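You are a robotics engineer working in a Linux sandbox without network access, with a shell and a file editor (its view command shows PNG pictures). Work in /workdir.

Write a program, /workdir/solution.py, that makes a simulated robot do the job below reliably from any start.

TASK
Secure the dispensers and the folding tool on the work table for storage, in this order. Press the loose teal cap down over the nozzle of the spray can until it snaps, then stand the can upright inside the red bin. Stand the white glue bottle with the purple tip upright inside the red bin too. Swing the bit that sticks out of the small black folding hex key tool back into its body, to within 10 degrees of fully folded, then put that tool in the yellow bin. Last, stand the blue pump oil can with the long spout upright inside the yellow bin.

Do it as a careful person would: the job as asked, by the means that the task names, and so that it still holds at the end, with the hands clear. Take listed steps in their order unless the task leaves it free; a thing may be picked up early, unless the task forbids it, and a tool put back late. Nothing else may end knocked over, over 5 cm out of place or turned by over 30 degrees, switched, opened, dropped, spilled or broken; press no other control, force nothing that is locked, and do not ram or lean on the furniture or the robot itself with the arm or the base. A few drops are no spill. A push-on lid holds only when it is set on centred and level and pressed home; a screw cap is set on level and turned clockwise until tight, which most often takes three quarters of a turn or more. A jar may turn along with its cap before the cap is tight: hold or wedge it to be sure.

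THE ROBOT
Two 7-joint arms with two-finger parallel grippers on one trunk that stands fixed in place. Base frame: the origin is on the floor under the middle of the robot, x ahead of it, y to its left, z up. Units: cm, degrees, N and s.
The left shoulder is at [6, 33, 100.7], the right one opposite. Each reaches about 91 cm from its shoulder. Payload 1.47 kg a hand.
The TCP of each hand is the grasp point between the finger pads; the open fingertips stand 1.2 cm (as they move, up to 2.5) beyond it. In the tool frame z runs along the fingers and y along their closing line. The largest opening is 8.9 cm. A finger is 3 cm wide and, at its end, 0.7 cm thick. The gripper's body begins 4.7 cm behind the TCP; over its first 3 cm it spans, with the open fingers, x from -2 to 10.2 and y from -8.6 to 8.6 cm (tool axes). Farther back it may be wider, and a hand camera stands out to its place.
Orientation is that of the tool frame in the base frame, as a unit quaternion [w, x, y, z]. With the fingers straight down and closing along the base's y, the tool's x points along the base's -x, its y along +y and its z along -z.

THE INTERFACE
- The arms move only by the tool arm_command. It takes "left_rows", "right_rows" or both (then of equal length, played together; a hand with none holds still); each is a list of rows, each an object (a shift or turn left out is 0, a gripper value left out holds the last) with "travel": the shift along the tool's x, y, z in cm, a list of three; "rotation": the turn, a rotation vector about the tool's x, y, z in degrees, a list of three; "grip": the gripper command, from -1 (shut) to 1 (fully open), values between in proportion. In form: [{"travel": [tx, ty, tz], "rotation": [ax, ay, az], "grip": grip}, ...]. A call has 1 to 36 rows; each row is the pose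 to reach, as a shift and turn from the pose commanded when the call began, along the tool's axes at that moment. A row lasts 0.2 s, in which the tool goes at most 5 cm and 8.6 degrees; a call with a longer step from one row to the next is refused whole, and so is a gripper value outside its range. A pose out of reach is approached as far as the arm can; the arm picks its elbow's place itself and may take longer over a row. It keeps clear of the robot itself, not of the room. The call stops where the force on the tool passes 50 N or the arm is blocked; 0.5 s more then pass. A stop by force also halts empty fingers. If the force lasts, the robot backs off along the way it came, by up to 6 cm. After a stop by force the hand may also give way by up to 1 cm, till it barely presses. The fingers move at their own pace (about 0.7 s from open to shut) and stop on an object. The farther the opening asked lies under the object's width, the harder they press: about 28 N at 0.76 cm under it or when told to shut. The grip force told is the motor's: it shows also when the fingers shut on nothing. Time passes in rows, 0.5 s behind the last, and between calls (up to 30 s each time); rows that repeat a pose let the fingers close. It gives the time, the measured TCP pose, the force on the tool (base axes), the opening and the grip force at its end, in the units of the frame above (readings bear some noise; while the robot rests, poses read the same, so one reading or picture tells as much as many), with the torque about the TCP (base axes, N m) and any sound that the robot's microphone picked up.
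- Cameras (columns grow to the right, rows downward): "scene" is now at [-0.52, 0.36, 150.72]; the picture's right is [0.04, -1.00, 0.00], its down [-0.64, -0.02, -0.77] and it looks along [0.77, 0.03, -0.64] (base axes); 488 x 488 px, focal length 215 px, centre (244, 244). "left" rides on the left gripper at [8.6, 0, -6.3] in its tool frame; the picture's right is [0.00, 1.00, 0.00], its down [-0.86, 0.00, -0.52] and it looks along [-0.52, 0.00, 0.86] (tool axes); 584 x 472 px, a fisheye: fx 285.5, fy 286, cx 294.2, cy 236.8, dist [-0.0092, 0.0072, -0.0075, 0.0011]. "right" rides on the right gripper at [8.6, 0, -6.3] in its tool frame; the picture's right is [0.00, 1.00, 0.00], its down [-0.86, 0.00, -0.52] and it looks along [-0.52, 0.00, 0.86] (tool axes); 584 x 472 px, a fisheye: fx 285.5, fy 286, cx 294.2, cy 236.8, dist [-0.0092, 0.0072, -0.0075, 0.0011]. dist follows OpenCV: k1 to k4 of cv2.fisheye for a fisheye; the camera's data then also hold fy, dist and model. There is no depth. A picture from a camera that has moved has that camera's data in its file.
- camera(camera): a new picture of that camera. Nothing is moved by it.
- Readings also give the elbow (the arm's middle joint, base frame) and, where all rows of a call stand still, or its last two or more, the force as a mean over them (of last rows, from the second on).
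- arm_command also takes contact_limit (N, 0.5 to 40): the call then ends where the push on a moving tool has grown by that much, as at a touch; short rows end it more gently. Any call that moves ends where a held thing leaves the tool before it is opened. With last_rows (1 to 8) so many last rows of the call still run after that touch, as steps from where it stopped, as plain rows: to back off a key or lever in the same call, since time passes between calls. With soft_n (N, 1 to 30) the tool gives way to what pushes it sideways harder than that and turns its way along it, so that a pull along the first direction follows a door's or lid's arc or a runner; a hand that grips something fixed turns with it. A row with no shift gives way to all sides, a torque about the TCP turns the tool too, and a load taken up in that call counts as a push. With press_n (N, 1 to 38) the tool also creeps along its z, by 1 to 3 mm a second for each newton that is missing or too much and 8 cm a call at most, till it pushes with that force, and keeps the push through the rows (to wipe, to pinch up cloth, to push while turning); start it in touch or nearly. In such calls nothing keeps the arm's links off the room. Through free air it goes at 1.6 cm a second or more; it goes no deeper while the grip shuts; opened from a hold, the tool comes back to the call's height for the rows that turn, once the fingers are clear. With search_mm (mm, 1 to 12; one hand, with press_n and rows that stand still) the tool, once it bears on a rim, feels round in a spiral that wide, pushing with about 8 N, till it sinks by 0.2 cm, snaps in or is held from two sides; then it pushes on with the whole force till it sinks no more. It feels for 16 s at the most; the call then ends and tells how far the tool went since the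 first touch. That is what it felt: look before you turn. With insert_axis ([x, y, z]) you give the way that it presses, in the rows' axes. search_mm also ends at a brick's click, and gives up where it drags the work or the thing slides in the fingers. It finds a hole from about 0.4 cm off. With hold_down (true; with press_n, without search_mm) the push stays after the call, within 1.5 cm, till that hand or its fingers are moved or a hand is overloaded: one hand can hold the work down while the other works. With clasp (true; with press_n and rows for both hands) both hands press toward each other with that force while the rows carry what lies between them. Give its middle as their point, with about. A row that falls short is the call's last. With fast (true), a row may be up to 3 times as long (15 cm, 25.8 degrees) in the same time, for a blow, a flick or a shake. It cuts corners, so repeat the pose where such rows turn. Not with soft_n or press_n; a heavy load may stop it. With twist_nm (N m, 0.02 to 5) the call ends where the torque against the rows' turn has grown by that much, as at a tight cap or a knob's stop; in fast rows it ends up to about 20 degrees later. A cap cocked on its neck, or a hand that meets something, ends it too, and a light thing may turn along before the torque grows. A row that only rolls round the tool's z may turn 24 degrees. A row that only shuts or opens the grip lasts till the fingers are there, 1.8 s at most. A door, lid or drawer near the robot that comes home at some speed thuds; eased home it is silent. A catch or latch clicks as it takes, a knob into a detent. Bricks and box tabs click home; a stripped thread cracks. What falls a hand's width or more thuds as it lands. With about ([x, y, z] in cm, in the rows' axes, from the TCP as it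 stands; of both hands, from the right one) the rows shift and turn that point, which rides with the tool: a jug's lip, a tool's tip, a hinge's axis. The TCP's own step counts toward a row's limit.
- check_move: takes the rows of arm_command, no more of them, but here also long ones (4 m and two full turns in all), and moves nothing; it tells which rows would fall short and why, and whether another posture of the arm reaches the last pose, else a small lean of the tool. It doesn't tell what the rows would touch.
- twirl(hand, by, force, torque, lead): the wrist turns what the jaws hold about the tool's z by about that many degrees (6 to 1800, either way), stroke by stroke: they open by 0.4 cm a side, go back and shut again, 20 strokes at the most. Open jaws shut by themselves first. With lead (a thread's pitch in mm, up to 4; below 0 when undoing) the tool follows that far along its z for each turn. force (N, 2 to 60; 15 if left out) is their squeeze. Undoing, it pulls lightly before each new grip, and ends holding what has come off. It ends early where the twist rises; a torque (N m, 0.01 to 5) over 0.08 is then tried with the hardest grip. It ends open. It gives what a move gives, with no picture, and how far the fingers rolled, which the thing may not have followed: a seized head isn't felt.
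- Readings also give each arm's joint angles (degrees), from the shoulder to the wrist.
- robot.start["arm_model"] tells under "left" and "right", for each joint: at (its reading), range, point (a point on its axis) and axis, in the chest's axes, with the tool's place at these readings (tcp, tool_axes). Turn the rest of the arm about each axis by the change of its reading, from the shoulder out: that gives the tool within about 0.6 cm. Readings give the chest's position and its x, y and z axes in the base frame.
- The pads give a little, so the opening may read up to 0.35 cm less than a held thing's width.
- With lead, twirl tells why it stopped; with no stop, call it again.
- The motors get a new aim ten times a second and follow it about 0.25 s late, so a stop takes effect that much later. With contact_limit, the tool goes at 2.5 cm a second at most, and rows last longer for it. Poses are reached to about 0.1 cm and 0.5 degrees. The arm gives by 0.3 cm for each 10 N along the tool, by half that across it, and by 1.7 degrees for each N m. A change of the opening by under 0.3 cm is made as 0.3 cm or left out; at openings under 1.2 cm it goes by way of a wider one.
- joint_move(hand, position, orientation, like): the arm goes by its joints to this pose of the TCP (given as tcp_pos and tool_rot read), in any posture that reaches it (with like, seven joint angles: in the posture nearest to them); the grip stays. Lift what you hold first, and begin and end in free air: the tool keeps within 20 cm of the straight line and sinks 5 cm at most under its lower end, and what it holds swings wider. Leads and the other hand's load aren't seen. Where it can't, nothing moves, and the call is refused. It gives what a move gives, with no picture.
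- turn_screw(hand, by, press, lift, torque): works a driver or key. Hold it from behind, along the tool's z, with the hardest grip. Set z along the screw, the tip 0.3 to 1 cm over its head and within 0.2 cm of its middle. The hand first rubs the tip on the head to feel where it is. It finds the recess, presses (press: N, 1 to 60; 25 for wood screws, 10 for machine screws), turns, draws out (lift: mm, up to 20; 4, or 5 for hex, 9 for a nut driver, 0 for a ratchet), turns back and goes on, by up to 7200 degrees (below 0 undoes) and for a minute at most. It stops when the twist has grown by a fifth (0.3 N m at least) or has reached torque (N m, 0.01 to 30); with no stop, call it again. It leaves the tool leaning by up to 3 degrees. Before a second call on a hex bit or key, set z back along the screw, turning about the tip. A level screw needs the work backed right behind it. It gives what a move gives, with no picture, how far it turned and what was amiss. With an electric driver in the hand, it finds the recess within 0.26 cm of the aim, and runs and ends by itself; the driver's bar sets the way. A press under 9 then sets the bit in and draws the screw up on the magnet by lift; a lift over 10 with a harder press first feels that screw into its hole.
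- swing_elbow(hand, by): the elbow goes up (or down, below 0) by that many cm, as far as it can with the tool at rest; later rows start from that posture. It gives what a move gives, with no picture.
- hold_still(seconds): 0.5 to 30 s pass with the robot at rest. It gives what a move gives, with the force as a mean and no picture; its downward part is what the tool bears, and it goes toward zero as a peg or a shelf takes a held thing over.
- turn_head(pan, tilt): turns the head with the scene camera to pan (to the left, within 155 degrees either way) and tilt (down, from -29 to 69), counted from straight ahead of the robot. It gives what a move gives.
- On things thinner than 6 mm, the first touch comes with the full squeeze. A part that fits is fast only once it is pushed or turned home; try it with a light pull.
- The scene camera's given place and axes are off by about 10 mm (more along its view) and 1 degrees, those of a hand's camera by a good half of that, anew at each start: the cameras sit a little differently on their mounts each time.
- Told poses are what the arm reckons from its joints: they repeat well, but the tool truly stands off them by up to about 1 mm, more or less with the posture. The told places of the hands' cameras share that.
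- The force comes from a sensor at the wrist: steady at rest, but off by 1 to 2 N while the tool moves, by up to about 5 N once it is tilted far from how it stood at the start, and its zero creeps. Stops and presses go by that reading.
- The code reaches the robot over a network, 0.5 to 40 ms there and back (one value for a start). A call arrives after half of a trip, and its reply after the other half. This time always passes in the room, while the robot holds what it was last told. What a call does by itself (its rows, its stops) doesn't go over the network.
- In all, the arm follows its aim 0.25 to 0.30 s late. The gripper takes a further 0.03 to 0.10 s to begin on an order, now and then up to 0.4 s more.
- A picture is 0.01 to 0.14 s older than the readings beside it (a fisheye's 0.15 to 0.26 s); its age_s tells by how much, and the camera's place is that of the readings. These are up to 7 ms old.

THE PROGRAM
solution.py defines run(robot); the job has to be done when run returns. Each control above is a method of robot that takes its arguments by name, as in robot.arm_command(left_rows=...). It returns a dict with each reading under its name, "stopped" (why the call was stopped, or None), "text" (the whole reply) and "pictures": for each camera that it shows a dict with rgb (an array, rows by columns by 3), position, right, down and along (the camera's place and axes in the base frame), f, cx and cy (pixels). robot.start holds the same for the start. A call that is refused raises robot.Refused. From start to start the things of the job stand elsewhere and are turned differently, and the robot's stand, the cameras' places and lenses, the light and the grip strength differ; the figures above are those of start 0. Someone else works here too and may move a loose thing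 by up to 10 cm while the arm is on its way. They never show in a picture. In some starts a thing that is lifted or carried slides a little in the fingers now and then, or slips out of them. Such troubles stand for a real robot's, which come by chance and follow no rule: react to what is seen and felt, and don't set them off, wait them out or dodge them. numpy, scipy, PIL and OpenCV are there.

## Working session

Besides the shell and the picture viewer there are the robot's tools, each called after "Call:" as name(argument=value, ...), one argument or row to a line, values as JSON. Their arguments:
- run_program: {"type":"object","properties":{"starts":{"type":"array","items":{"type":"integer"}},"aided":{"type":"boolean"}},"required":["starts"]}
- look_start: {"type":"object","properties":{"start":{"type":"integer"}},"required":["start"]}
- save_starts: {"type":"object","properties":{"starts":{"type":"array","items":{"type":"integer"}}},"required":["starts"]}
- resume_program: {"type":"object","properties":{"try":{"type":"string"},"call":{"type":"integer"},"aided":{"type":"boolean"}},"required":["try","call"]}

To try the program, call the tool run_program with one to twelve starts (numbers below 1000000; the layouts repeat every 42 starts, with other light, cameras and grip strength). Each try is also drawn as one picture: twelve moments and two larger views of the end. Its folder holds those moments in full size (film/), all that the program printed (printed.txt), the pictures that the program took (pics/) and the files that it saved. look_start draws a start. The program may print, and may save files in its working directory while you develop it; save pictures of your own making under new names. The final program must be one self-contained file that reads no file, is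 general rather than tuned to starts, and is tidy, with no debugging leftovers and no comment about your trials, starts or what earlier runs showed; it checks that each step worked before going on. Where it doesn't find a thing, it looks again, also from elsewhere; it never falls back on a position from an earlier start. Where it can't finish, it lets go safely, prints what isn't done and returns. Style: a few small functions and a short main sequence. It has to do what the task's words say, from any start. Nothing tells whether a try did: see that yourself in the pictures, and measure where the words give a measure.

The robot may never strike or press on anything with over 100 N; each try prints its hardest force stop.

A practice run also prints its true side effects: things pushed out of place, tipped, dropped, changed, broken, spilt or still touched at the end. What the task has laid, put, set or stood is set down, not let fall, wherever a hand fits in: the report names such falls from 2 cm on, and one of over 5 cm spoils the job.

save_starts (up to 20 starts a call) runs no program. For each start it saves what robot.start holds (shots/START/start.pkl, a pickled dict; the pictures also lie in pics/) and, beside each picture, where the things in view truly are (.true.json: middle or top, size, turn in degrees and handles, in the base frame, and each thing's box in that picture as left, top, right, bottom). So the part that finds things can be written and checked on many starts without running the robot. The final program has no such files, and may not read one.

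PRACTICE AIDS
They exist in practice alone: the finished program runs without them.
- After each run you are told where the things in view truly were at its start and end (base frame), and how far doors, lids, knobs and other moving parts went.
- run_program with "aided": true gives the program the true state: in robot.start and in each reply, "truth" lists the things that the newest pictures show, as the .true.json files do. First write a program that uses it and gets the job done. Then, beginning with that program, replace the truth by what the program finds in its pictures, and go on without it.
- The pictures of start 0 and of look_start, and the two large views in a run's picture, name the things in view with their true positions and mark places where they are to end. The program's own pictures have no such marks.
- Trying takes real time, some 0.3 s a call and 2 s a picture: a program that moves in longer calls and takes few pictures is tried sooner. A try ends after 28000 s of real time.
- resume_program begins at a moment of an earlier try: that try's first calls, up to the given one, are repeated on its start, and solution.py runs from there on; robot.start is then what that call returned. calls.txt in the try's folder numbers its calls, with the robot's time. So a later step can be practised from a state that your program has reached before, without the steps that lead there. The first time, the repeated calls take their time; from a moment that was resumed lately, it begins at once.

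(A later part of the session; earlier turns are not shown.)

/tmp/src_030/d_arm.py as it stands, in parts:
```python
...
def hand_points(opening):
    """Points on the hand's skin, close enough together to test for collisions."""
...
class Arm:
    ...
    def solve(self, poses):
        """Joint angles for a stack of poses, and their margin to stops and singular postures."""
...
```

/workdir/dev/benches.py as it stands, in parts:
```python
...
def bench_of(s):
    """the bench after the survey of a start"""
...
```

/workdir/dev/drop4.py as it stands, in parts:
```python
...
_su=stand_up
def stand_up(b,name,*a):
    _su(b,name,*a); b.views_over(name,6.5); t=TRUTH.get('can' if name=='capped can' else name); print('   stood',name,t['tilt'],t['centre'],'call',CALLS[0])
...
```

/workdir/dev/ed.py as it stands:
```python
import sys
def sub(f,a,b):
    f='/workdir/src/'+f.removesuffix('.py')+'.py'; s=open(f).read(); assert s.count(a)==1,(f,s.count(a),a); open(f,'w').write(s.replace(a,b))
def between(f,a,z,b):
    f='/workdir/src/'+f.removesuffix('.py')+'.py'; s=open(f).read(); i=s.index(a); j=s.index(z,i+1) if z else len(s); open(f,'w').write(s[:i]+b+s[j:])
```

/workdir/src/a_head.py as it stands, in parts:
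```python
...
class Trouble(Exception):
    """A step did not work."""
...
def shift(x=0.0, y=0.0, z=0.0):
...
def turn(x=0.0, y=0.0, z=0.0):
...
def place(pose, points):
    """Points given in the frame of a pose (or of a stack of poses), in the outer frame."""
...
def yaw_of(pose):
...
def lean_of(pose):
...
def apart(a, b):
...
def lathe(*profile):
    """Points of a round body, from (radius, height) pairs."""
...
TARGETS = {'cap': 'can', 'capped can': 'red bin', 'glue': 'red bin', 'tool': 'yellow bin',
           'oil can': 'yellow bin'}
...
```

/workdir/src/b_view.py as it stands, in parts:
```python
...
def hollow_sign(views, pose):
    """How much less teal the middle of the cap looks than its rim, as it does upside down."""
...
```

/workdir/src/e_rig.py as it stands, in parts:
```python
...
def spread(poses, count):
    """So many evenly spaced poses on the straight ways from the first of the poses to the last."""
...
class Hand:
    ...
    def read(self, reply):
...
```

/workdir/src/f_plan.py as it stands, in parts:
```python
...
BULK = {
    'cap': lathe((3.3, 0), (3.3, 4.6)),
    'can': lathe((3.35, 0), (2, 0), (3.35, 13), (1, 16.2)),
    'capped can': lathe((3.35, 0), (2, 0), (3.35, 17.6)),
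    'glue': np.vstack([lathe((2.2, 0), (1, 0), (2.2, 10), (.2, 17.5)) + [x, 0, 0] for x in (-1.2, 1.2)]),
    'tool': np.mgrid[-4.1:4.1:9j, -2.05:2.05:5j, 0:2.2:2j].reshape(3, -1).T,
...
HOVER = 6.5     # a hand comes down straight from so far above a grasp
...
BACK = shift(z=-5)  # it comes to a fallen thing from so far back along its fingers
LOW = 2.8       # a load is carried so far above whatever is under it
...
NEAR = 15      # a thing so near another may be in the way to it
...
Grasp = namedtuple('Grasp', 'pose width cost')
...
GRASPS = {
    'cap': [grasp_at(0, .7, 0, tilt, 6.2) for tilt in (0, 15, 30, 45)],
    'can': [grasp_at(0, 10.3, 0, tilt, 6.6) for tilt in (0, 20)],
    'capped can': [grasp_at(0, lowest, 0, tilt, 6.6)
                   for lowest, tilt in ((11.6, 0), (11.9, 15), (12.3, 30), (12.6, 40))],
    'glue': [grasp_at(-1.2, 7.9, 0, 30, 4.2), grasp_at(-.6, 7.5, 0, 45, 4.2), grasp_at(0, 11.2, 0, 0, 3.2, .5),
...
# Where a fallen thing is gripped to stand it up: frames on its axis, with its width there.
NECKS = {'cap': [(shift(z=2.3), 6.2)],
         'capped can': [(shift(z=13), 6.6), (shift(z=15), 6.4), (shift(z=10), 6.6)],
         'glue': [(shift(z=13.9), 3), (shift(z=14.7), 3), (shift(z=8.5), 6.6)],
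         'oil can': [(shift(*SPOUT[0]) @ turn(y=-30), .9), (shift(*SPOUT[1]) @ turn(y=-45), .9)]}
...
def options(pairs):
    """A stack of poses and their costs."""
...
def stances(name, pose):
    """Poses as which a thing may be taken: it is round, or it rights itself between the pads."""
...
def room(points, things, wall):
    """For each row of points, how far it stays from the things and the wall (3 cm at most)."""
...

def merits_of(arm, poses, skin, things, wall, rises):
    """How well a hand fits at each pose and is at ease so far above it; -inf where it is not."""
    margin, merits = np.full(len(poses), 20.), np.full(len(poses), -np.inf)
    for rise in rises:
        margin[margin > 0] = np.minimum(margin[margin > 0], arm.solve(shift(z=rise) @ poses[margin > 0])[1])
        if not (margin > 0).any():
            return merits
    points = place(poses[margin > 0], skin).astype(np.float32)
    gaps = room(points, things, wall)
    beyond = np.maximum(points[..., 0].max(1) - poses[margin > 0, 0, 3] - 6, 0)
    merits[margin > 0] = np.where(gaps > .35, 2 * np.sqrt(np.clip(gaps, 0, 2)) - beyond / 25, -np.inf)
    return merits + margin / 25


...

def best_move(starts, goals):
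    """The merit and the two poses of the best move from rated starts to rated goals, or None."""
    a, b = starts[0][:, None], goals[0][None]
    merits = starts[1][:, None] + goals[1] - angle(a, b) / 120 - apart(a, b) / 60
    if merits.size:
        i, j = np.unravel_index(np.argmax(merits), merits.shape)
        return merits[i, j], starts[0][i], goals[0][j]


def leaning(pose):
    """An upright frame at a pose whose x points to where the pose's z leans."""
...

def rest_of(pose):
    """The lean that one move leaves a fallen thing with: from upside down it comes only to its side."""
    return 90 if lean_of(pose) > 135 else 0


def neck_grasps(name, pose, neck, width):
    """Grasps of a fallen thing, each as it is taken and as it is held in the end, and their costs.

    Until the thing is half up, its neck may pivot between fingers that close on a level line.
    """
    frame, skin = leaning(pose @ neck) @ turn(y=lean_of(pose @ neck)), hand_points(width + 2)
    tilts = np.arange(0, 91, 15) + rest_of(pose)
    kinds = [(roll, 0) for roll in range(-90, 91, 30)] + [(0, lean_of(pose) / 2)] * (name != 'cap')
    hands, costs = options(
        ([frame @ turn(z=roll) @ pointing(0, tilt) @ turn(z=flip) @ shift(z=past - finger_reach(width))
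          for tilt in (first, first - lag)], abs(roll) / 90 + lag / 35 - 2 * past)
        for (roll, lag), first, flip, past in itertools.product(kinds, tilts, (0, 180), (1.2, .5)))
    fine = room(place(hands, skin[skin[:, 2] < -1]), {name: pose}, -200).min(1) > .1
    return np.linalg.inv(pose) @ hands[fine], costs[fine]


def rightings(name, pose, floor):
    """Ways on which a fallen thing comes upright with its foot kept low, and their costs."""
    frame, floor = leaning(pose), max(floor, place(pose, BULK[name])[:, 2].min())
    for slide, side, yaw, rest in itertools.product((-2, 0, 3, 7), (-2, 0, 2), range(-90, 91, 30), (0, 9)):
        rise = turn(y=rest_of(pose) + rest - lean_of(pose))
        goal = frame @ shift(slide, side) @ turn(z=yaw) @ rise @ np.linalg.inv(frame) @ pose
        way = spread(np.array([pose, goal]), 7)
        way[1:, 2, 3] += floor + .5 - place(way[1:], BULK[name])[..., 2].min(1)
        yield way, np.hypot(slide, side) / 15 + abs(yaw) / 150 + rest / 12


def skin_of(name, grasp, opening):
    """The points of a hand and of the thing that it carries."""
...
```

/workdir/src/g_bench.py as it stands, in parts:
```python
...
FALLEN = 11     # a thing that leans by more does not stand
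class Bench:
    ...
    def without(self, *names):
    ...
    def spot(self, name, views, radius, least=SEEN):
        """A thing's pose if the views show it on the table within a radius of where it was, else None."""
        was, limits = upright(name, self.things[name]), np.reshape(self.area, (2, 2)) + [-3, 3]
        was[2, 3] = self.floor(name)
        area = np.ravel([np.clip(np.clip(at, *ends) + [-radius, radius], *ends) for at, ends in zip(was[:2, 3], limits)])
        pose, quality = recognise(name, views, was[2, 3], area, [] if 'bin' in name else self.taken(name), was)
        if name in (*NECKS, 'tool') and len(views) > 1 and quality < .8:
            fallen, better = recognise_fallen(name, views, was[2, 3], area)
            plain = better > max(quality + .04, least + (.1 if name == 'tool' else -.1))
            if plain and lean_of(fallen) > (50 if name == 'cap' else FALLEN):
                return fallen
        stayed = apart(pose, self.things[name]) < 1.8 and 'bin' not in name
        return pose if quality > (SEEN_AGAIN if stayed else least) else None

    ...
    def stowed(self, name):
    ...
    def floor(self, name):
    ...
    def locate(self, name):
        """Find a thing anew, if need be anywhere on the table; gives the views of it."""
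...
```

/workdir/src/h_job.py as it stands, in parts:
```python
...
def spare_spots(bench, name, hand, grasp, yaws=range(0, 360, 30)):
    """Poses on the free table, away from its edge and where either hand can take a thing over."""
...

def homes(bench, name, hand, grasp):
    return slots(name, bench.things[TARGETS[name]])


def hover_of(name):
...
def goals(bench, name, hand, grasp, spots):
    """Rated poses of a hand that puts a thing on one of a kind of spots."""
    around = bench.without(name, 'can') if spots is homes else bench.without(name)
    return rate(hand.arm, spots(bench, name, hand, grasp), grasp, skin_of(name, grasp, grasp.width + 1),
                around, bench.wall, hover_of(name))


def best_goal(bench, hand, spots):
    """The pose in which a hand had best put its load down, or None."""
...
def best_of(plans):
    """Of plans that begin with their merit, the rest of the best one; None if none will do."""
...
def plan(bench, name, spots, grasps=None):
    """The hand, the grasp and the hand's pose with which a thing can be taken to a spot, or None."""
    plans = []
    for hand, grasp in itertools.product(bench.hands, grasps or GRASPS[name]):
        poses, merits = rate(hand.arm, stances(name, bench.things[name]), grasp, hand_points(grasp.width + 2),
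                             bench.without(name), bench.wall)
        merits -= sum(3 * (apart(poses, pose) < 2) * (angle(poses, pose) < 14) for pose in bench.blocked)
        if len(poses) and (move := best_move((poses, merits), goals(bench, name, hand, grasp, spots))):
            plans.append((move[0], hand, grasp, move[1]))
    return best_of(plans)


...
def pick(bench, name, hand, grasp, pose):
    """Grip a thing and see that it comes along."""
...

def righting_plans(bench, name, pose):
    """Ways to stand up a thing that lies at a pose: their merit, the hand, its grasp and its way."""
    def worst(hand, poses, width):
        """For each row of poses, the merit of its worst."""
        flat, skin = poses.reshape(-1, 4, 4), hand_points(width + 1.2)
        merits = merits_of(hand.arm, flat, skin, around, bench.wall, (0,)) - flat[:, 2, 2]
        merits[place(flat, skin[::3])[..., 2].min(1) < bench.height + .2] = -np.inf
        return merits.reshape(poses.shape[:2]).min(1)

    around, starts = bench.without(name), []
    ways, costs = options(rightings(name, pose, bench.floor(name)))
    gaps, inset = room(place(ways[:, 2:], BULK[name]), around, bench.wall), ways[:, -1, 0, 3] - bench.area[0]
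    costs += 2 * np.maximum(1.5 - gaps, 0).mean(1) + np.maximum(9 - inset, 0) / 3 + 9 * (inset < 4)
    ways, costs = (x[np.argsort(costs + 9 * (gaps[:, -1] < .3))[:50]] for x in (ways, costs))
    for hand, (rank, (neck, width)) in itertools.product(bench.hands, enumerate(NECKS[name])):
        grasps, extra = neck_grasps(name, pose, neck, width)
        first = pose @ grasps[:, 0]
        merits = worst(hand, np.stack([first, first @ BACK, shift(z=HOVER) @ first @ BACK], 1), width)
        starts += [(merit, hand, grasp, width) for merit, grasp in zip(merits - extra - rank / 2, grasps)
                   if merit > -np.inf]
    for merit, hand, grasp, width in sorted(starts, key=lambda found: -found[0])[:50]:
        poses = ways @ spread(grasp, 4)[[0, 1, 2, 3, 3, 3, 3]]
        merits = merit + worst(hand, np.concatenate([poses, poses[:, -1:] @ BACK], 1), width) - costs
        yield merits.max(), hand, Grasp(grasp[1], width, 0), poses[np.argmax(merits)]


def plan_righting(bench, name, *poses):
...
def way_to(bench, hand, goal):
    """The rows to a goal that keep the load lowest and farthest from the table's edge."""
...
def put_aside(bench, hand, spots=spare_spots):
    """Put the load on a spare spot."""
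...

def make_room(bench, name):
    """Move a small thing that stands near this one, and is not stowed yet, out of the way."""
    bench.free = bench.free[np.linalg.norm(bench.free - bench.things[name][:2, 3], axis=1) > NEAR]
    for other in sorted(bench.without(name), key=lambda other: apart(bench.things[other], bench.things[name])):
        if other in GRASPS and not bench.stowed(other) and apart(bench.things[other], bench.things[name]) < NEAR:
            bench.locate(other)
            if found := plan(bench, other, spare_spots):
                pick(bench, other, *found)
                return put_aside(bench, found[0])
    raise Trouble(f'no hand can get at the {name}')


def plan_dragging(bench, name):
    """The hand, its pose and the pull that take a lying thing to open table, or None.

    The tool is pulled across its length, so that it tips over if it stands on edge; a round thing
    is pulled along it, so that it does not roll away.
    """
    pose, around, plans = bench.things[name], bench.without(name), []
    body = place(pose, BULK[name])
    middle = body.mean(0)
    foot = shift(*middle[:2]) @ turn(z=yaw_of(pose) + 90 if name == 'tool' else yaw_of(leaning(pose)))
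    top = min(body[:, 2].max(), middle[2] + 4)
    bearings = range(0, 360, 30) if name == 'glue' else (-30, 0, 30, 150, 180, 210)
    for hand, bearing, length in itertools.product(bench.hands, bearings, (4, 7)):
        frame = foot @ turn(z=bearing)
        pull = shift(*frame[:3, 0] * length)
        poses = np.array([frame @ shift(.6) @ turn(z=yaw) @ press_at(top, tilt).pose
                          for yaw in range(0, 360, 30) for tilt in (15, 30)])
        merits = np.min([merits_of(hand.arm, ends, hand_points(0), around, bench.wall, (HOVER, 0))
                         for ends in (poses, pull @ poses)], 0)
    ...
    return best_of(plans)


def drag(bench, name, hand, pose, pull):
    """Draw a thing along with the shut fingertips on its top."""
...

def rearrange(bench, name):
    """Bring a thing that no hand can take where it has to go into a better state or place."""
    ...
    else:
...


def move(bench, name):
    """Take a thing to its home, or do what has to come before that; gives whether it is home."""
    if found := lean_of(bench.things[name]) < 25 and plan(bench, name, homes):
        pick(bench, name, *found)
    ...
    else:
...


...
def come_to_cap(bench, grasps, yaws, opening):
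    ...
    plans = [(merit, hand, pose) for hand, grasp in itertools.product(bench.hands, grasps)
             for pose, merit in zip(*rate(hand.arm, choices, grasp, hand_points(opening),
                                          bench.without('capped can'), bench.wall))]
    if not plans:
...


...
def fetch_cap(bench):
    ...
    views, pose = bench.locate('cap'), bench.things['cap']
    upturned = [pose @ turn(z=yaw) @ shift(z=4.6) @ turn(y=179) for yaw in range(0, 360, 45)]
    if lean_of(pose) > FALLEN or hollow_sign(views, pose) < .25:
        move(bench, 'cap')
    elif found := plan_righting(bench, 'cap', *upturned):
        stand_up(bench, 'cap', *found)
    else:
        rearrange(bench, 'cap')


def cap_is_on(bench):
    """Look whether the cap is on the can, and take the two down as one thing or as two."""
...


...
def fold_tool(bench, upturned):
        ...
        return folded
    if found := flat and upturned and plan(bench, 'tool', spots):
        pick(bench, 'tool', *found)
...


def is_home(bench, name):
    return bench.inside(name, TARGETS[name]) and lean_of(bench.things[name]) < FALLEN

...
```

```bash
cd /workdir; for s in 3 19; do echo == $s; grep -v 'see can\|hold\|see [a-z ]* n10' runs/031_start$s/log.txt | cut -c1-175 | sed -n '2,52p'; done
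```

```text
== 3
[50 63s]   see cap n2 q 0.90 [56.94 22.95 71.62]  moved 0.0 err [-0.06 -0.05] ttilt 0
[50 63s] plan_righting None (7s)
[50 63s] plan cap spare_spots left grasp [0] gap 1.3 (0s)
[55 78s]   see cap n1 q 0.40 [56.99 22.8  71.62]  moved 0.2 err [-0.01 -0.2 ] ttilt 0
[57 83s] grab l [56.99 22.96 74.36] w 5.97 F [0.1 0.2 0.7] q [ 10  30   1 117  -1  34 -58] (0s)
[58 84s] pick l [56.9  22.94 77.09] w 5.97 F [ 0.1  0.1 -0.1] q [ 10  26   2 117  -1  37 -58] (0s)
[58 84s]   way cap rows 10 high 7 top 11 x 7/17/17 m 32
[59 87s] carry l [67.06 24.07 77.2 ] w 5.97 F [ 0.  -0.1  0. ] q [ 10  42  -2  91   2  47 -53] (0s)
[60 90s]   let_go cap w 5.97 z 0.03 at [67.01 24.03]
[62 94s] set_down True l [67.04 23.84 98.6 ] w 7.16 F [ 0.1 -0.4  0.1] q [  9  30  -1  74   1  77 -52] (0s)
[62 94s] put_aside  (0s)
[68 100s]   see cap n2 q 0.90 [67.03 24.04 71.62]  moved 0.0 err [-0.07 -0.06] ttilt 0
[68 100s] plan_righting cap left w 6.2 tilts [44.  4. 36.] slope 0 m 36 (19s)
[73 126s]   see cap n1 q 0.42 [67.15 23.77 71.62]  moved 0.3 err [ 0.05 -0.33] ttilt 0
[75 133s] grab l [67.   22.91 75.11] w 5.83 F [0.5 0.  1.4] q [ 24  60  -2  66 -39  77 -50] (0s)
[81 143s]   let_go cap w 5.8 z 0.05 at [64.99 22.61]
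[84 147s] stand_up  (0s)
[102 164s]   see cap n2 q 0.69 [65.03 21.83 71.62]  moved 2.1 err [ 0.03 -0.07] ttilt 90
[102 164s]   see fallen cap n2 q 0.88 lean 90 ttilt 90 err [ 0.   -0.03  0.17]
[108 173s]   see cap n4 q 0.73 [65.01 21.6  71.62]  moved 2.0 err [ 0.01 -0.3 ] ttilt 90
[108 173s]   see fallen cap n4 q 0.95 lean 91 ttilt 90 err [-0.01 -0.12  0.37]
[108 173s] plan_righting None (1s)
[114 197s] drag left pull [0. 7.] tilt 15 (0s)
[126 210s]   see cap n2 q 0.74 [64.96 26.75 71.62]  moved 4.3 err [-0.04 -0.05] ttilt 180
[126 210s]   see fallen cap n2 q 0.76 lean 4 ttilt 180 err [-0.04 -0.04 -0.07]
[126 210s] plan_righting cap left w 6.2 tilts [44.  6. 45.] slope -0 m 38 (30s)
[131 248s]   see cap n1 q 0.82 [64.87 26.62 71.62]  moved 0.2 err [-0.13 -0.18] ttilt 180
[133 254s] grab l [64.97 26.12 74.58] w 5.83 F [ 1.5 -0.5 -0.9] q [ 21  54  -1  78 -42  72 134] (0s)
[139 266s]   let_go cap w 5.8 z -0.03 at [62.07 18.32]
[142 270s] stand_up  (0s)
[160 287s]   see cap n2 q 0.64 [61.82 17.81 71.62]  moved 2.3 err [0.02 0.11] ttilt 90
[160 287s]   see fallen cap n2 q 0.88 lean 91 ttilt 90 err [-0.06  0.05  0.03]
[166 294s]   see cap n4 q 0.71 [61.63 17.46 71.62]  moved 2.0 err [-0.17 -0.24] ttilt 90
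[166 294s]   see fallen cap n4 q 0.90 lean 91 ttilt 90 err [-0.05  0.06  0.12]
[166 294s] plan_righting None (2s)
[172 316s] drag left pull [3.47 1.99] tilt 30 (0s)
[184 328s]   see cap n2 q 0.69 [63.01 16.74 71.62]  moved 1.5 err [-0.29 -0.86] ttilt 90
[184 328s]   see fallen cap n2 q 0.87 lean 92 ttilt 90 err [-0.02 -0.14 -0.26]
[190 334s]   see cap n4 q 0.69 [63.07 16.95 71.62]  moved 1.7 err [-0.23 -0.65] ttilt 90
[190 334s]   see fallen cap n4 q 0.92 lean 91 ttilt 90 err [0.06 0.01 0.09]
[190 334s] plan_righting None (1s)
[196 357s]   !! arm_command None thud, thud, thud
[196 357s] drag left pull [5.71 4.05] tilt 15 (0s)
[208 369s]   see cap n2 q 0.00 [68.12 19.57 71.62]  moved 0.0 err [19.12 -2.83] ttilt 95
[208 369s]   see fallen cap n2 q 0.26 lean 41 ttilt 95 err [ 5.35 -7.96  0.59]
[214 376s]   see cap n4 q 0.00 [68.12 19.57 71.62]  moved 0.0 err [19.12 -2.83] ttilt 95
[214 376s]   see fallen cap n4 q 0.39 lean 35 ttilt 95 err [ 5.34 -8.18 -0.06]
[246 418s] real 895
== 19
[50 60s]   see cap n2 q 0.83 [46.96 33.04 71.53]  moved 0.1 err [-0.04  0.04] ttilt 0
[50 60s] plan_righting cap left w 6.2 tilts [29. 24. 64.] slope 0 m 4 (16s)
[55 83s]   see cap n1 q 0.69 [46.98 32.99 71.53]  moved 0.1 err [-0.02 -0.01] ttilt 0
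[57 90s] grab l [46.3  32.6  75.28] w 5.91 F [-1.4  0.3  3.8] q [ -12   12   11  147 -106   17  -49] (0s)
[63 102s]   let_go cap w 5.89 z 0.11 at [46.01 32.71]
[66 106s] stand_up  (0s)
[84 122s]   see cap n2 q 0.62 [43.69 33.89 71.53]  moved 3.4 err [-1.11  0.09] ttilt 90
[84 122s]   see fallen cap n2 q 0.90 lean 93 ttilt 90 err [-0.19  0.01  0.08]
[90 129s]   see cap n4 q 0.59 [43.83 33.88 71.53]  moved 1.5 err [-0.97  0.08] ttilt 90
[90 129s]   see fallen cap n4 q 0.94 lean 93 ttilt 90 err [-0.17 -0.01  0.17]
[90 129s] plan_righting None (0s)
[96 152s] drag left pull [ 6.97 -0.61] tilt 15 (0s)
[108 164s]   see cap n2 q 0.77 [48.48 33.42 71.53]  moved 0.8 err [-0.32  0.12] ttilt 180
[108 164s]   see fallen cap n2 q 0.80 lean 31 ttilt 180 err [-0.72  0.3  -0.09]
[108 164s] plan_righting None (21s)
[108 164s] plan cap spare_spots left grasp [0] gap 2.1 (1s)
[113 194s]   see cap n1 q 0.48 [48.72 33.23 71.53]  moved 0.3 err [-0.08 -0.07] ttilt 180
[115 199s] grab l [48.54 33.46 74.3 ] w 5.91 F [-0.7  0.2  2.3] q [ -1  18   0 138  -1  24  91] (0s)
[116 200s] pick l [48.42 33.49 77.03] w 5.91 F [-0.4  0.3  0.1] q [ -1  13   1 139   0  28  89] (0s)
[116 200s]   way cap rows 11 high 5 top 9 x 10/27/27 m 24
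[117 203s] carry l [67.05 17.93 77.1 ] w 5.91 F [-0.1  0.2  0.4] q [ 12  44   3  86  -2  49 105] (0s)
[118 206s]   let_go cap w 5.91 z 0.06 at [67.02 17.98]
[120 209s] set_down True l [67.03 17.9  98.59] w 7.25 F [-0.2  0.5  0.4] q [ 13  32   2  69  -1  78 104] (0s)
[120 209s] put_aside  (0s)
[132 221s]   see cap n2 q 0.83 [66.95 17.79 71.53]  moved 0.2 err [-0.05 -0.11] ttilt 180
[132 221s] plan_righting cap left w 6.2 tilts [44.  0. 45.] slope -0 m 26 (42s)
[137 258s]   see cap n1 q 0.82 [67.1  17.79 71.53]  moved 0.2 err [ 0.1  -0.11] ttilt 180
[139 264s] grab l [66.88 18.41 74.49] w 5.91 F [-0.2  0.9  1.1] q [  -3   50    5   87   52   56 -125] (0s)
[145 275s]   let_go cap w 5.89 z 0.18 at [68.97 22.41]
[148 280s] stand_up  (0s)
[166 298s]   see cap n2 q 0.59 [68.66 22.48 71.53]  moved 1.8 err [-0.04 -0.62] ttilt 90
[166 298s]   see fallen cap n2 q 0.90 lean 91 ttilt 90 err [-0.09 -0.05  0.02]
[172 306s]   see cap n4 q 0.71 [68.68 23.35 71.53]  moved 2.0 err [-0.02  0.25] ttilt 90
[172 306s]   see fallen cap n4 q 0.95 lean 91 ttilt 90 err [-0.07 -0.07 -0.02]
[172 306s] plan_righting cap left w 6.2 tilts [31. 14. 60.] slope 0 m 36 (2s)
[177 322s] grab l [68.63 22.58 75.47] w 5.84 F [-1.9  0.6  2.4] q [ 19  56   0  70 -32  68 -55] (0s)
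[181 331s]   let_go cap w 5.84 z 1.57 at [70.67 23.1 ]
[184 335s] stand_up  (0s)
[202 352s]   see cap n2 q 0.58 [70.41 24.45 71.53]  moved 1.8 err [0.41 0.15] ttilt 154
[202 352s]   see fallen cap n2 q 0.90 lean 20 ttilt 154 err [-0.09  0.06  0.  ]
[202 352s] plan_righting cap left w 6.2 tilts [14. 31. 75.] slope 0 m 24 (37s)
[207 388s]   see cap n1 q 0.53 [69.46 24.95 71.53]  moved 1.1 err [-0.54  0.65] ttilt 154
[209 396s] grab raised Lost('something is in the way to the cap')
[209 396s] stand_up raised Lost('something is in the way to the cap')
[221 408s]   see cap n2 q 0.60 [69.44 24.57 71.53]  moved 1.0 err [-0.56  0.17] ttilt 154
[221 408s]   see fallen cap n2 q 0.90 lean 21 ttilt 154 err [-0.11  0.06  0.02]
[221 408s] plan_righting cap left w 6.2 tilts [14. 31. 75.] slope 0 m 24 (32s)
[226 444s]   see cap n1 q 0.55 [69.54 24.99 71.53]  moved 0.4 err [-0.46  0.59] ttilt 154
[228 450s] grab l [69.64 24.36 74.73] w 5.91 F [-0.8  0.4  2.6] q [ 10  60   1  60  -9  72 -31] (0s)
[232 460s]   !! arm_command stopped in row 13 (left hand): the arm was blocked (forearm  
[232 460s]   let_go cap w 5.91 z 2.69 at [75.27 18.51]
```

```bash
cd /workdir; cat > /tmp/e8.py <<'E'
exec(open('/workdir/dev/ed.py').read())
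between('f_plan','def rest_of(','def neck_grasps(','')
sub('f_plan',"""    tilts = np.arange(0, 91, 15) + rest_of(pose)
""","")
sub('f_plan',"itertools.product(kinds, tilts, (0, 180)","itertools.product(kinds, range(0, 91, 15), (0, 180)")
sub('f_plan'," * (name != 'cap')","")
sub('f_plan',"turn(y=rest_of(pose) + rest - lean_of(pose))","turn(y=rest - lean_of(pose))")
sub('f_plan',"place(pose, BULK[name])[:, 2].min())","place(pose, BULK[name][:48])[:, 2].min())")
sub('f_plan',"""NECKS = {'cap': [(shift(z=2.3), 6.2)],
         'capped can'""","""NECKS = {'capped can'""")
sub('f_plan',"for tilt in (0, 15, 30, 45)],\n    'can'","for tilt in (0, 15, 30, 45, 60, 75)],\n    'can'")
between('f_plan','def merits_of(','def best_move(','''def merits_of(bench, hand, poses, skin, things, rises):
    """How well a hand fits at each pose and is at ease so far above it; -inf where it is not."""
    margin, merits = np.full(len(poses), 20.), np.full(len(poses), -np.inf)
    for rise in rises:
        margin[margin > 0] = np.minimum(margin[margin > 0], hand.arm.solve(shift(z=rise) @ poses[margin > 0])[1])
        if not (margin > 0).any():
            return merits
    points = place(poses[margin > 0], skin).astype(np.float32)
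    gaps = room(points, things, bench.wall)
    fits = (gaps > .35) & (points[..., 2].min(1) > bench.height - .05)
    beyond = np.maximum(points[..., 0].max(1) - poses[margin > 0, 0, 3] - 6, 0)
    merits[margin > 0] = np.where(fits, 2 * np.sqrt(np.clip(gaps, 0, 2)) - beyond / 25, -np.inf)
    return merits + margin / 25


def rate(bench, hand, choices, grasp, skin, things, hover=HOVER):
    """The poses in which a hand can hold a thing at these choices, and their merits."""
    poses = choices[0] @ grasp.pose
    merits = merits_of(bench, hand, poses, skin, things, (hover, 0)) - choices[1] - grasp.cost
    return poses[merits > -np.inf], merits[merits > -np.inf]


''')
sub('g_bench',"name in (*NECKS, 'tool') and len(views)","name in TARGETS and len(views)")
sub('h_job',"""    return rate(hand.arm, spots(bench, name, hand, grasp), grasp, skin_of(name, grasp, grasp.width + 1),
                around, bench.wall, hover_of(name))""","""    skin = skin_of(name, grasp, grasp.width + 1)
    return rate(bench, hand, spots(bench, name, hand, grasp), grasp, skin, around, hover_of(name))""")
sub('h_job',"""rate(hand.arm, stances(name, bench.things[name]), grasp, hand_points(grasp.width + 2),
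                             bench.without(name), bench.wall)""","""rate(bench, hand, stances(name, bench.things[name]), grasp, hand_points(grasp.width + 2),
                             bench.without(name))""")
sub('h_job',"""rate(hand.arm, choices, grasp, hand_points(opening),
                                          bench.without('capped can'), bench.wall))]""","""rate(bench, hand, choices, grasp, hand_points(opening),
                                          bench.without('capped can')))]""")
sub('h_job',"merits_of(hand.arm, ends, hand_points(0), around, bench.wall, (HOVER, 0))","merits_of(bench, hand, ends, hand_points(0), around, (HOVER, 0))")
between('h_job','def righting_plans(','def stand_up(','''def plan_righting(bench, name):
    """The hand, the grasp and the hand's way with which a fallen thing is best stood up, or None."""
    def worst(hand, poses, width):
        """For each row of poses, the merit of its worst."""
        flat, skin = poses.reshape(-1, 4, 4), hand_points(width + 1.2)
        merits = merits_of(bench, hand, shift(z=-.25) @ flat, skin, around, (0,)) - flat[:, 2, 2]
        return merits.reshape(poses.shape[:2]).min(1)

    pose, around, starts, plans = bench.things[name], bench.without(name), [], []
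    ways, costs = options(rightings(name, pose, bench.floor(name)))
    gaps, inset = room(place(ways[:, 2:], BULK[name]), around, bench.wall), ways[:, -1, 0, 3] - bench.area[0]
    costs += 2 * np.maximum(1.5 - gaps, 0).mean(1) + np.maximum(9 - inset, 0) / 3 + 9 * (inset < 4)
    ways, costs = (x[np.argsort(costs + 9 * (gaps[:, -1] < .3))[:50]] for x in (ways, costs))
    for hand, (rank, (neck, width)) in itertools.product(bench.hands, enumerate(NECKS[name])):
        grasps, extra = neck_grasps(name, pose, neck, width)
        first = pose @ grasps[:, 0]
        merits = worst(hand, np.stack([first, first @ BACK, shift(z=HOVER) @ first @ BACK], 1), width)
        starts += [(merit, hand, grasp, width) for merit, grasp in zip(merits - extra - rank / 2, grasps)]
    for merit, hand, grasp, width in sorted(starts, key=lambda found: -found[0])[:50]:
        poses = ways @ spread(grasp, 4)[[0, 1, 2, 3, 3, 3, 3]]
        merits = merit + worst(hand, np.concatenate([poses, poses[:, -1:] @ BACK], 1), width) - costs
        plans.append((merits.max(), hand, Grasp(grasp[1], width, 0), poses[np.argmax(merits)]))
    return best_of(plans)


''')
sub('h_job',"def homes(",'''def side_spots(bench, name, hand, grasp):
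    """Spare spots for the cap on its side, on which it cannot roll toward the table's edge."""
    spots, costs = spare_spots(bench, name, hand, grasp, (-20, 0, 20, 160, 180, 200))
    return spots @ shift(-2.3, 0, 3.3) @ turn(y=90), costs


def homes(''')
between('h_job','def make_room(','def plan_dragging(','''def relocate(bench, name, spots=spare_spots):
    """Take a thing to one of a kind of spots; gives False if no hand can."""
    if found := plan(bench, name, spots):
        pick(bench, name, *found)
        put_aside(bench, found[0], spots)
    return bool(found)


def make_room(bench, name):
    """Move a small thing that stands near this one, and is not stowed yet, out of the way."""
    bench.free = bench.free[np.linalg.norm(bench.free - bench.things[name][:2, 3], axis=1) > NEAR]
    for other in sorted(bench.without(name), key=lambda other: apart(bench.things[other], bench.things[name])):
        if other in GRASPS and not bench.stowed(other) and apart(bench.things[other], bench.things[name]) < NEAR:
            bench.locate(other)
            if relocate(bench, other):
                return
    raise Trouble(f'no hand can get at the {name}')


''')
between('h_job','def rearrange(','    if found := lean_of(bench.things[name]) < 25 and plan(bench, name, homes)','''def liftable(bench, name):
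    return name == 'cap' or lean_of(bench.things[name]) < 25


def rearrange(bench, name):
    """Bring a thing that no hand can take where it has to go into a better state or place."""
    lean = lean_of(bench.things[name])
    if liftable(bench, name) and relocate(bench, name):
        return
    if found := name in NECKS and lean > FALLEN and plan_righting(bench, name):
        stand_up(bench, name, *found)
    elif found := (name == 'tool' or name in NECKS and lean > 65) and plan_dragging(bench, name):
        drag(bench, name, *found)
    else:
        make_room(bench, name)


def move(bench, name):
    """Take a thing to its home, or do what has to come before that; gives whether it is home."""
''')
sub('h_job',"lean_of(bench.things[name]) < 25 and plan(bench, name, homes)","liftable(bench, name) and plan(bench, name, homes)")
between('h_job','    upturned = [pose @ turn(z=yaw)','def cap_is_on','''    if lean_of(pose) > FALLEN or hollow_sign(views, pose) < .25:
        move(bench, 'cap')
    elif not relocate(bench, 'cap', side_spots):
        rearrange(bench, 'cap')


''')
between('h_job',"    if found := flat and upturned and plan(bench, 'tool', spots):",'def is_home','''    if not (flat and upturned and relocate(bench, 'tool', spots)):
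        rearrange(bench, 'tool')
    return False


''')
E
python /tmp/e8.py; cat > dev/t_cap2.py <<'E'
exec(open('/workdir/dev/benches.py').read())
rng=np.random.default_rng(0)
for s in map(int,sys.argv[1:]):
    b=bench_of(s); H=b.height
    for k in range(6):
        while True:
            xy=b.things['can'][:2,3]+rng.normal(0,8,2)
            if xy[0]>b.area[0]+4 and room(np.array([[[*xy,H+1]]]),b.without('cap'),b.wall)[0]>2.99 and room(place(shift(*xy,H+1),lathe((3.5,0))),b.without('cap'),b.wall)>0: break
        p=shift(*xy,H) if k%2 else shift(*xy,H+3.25)@turn(z=rng.uniform(0,360))@turn(y=90)@shift(z=-2.3)
        b.things['cap']=p; gap=room(place(p,BULK['cap']),b.without('cap'),b.wall); out=[]
        for sp in ((side_spots,spare_spots) if k%2 else (homes,spare_spots)):
            f=plan(b,'cap',sp)
            if f:
                h,g,h.pose=f; h.load='cap',g; goal=best_goal(b,h,sp); rows=way_to(b,h,shift(z=LOW)@goal)
                out.append(f"{sp.__name__} {h.side} tilts {180-lean_of(h.pose):.0f} {180-lean_of(goal):.0f} rows {len(rows)} m {h.arm.solve(rows)[1].min():.0f}"); break
        print(s,f"lean {lean_of(p):.0f} dir {yaw_of(leaning(p)):4.0f} at {xy-[b.area[0],0]} gap {gap:.1f}",out,flush=True)
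E
python dev/t_cap2.py 1 3 10 16 19
```

```text
1 lean 90 dir   10 at [ 9.54 12.87] gap 1.6 ['homes left tilts 31 60 rows 22 m 19']
1 lean 0 dir    0 at [17.17 -0.79] gap 1.2 ['side_spots left tilts 45 45 rows 25 m 6']
1 lean 90 dir  138 at [ 9.05 11.76] gap 0.6 []
1 lean 0 dir    0 at [12.51 16.48] gap 2.8 ['side_spots right tilts 45 45 rows 41 m 3']
1 lean 90 dir   30 at [17.91 20.21] gap 0.5 ['homes left tilts 18 75 rows 22 m 17']
1 lean 0 dir    0 at [ 4.17 17.2 ] gap 3.0 ['side_spots right tilts 60 30 rows 32 m -5']
3 lean 90 dir   38 at [14.22 18.23] gap 0.1 []
3 lean 0 dir    0 at [11.69  8.22] gap 0.5 []
3 lean 90 dir  -26 at [ 8.31 23.52] gap 3.0 ['homes left tilts 31 60 rows 22 m 30']
3 lean 0 dir    0 at [16.26  9.7 ] gap 0.6 ['spare_spots left tilts 0 0 rows 5 m 43']
3 lean 90 dir  -64 at [11.91 14.45] gap 0.6 []
3 lean 0 dir    0 at [ 7.68 21.08] gap 2.2 ['spare_spots left tilts 15 15 rows 12 m 21']
10 lean 90 dir -134 at [ 8.06 17.33] gap 0.5 []
10 lean 0 dir    0 at [ 14.39 -12.18] gap 0.9 []
10 lean 90 dir  146 at [15.02  9.46] gap 0.7 []
10 lean 0 dir    0 at [19.72  6.35] gap 3.0 ['spare_spots left tilts 30 30 rows 4 m 22']
10 lean 90 dir  -68 at [13.73  7.13] gap 1.4 []
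10 lean 0 dir    0 at [13.42 -8.73] gap 3.0 []
16 lean 90 dir  142 at [5.73 9.5 ] gap 3.0 ['homes right tilts 46 45 rows 21 m 24']
16 lean 0 dir    0 at [10.26 15.71] gap 3.0 ['side_spots right tilts 45 45 rows 30 m -2']
16 lean 90 dir  -82 at [22.77  4.19] gap 1.9 []
16 lean 0 dir    0 at [27.22 -5.67] gap 3.0 ['spare_spots right tilts 0 0 rows 18 m -1']
16 lean 90 dir  -31 at [32.55 -1.7 ] gap 3.0 []
16 lean 0 dir    0 at [ 7.13 29.12] gap 3.0 ['side_spots left tilts 60 30 rows 22 m 8']
19 lean 90 dir  -76 at [15.7  17.55] gap 0.5 []
19 lean 0 dir    0 at [ 4.91 25.61] gap 0.7 []
19 lean 90 dir  175 at [28.1  16.17] gap 3.0 ['homes left tilts 15 75 rows 24 m 7']
19 lean 0 dir    0 at [15.34 17.86] gap 0.2 ['side_spots left tilts 45 45 rows 40 m 20']
19 lean 90 dir -159 at [10.03  6.69] gap 0.5 []
19 lean 0 dir    0 at [ 9.56 30.47] gap 3.0 ['spare_spots left tilts 15 15 rows 11 m 14']
```

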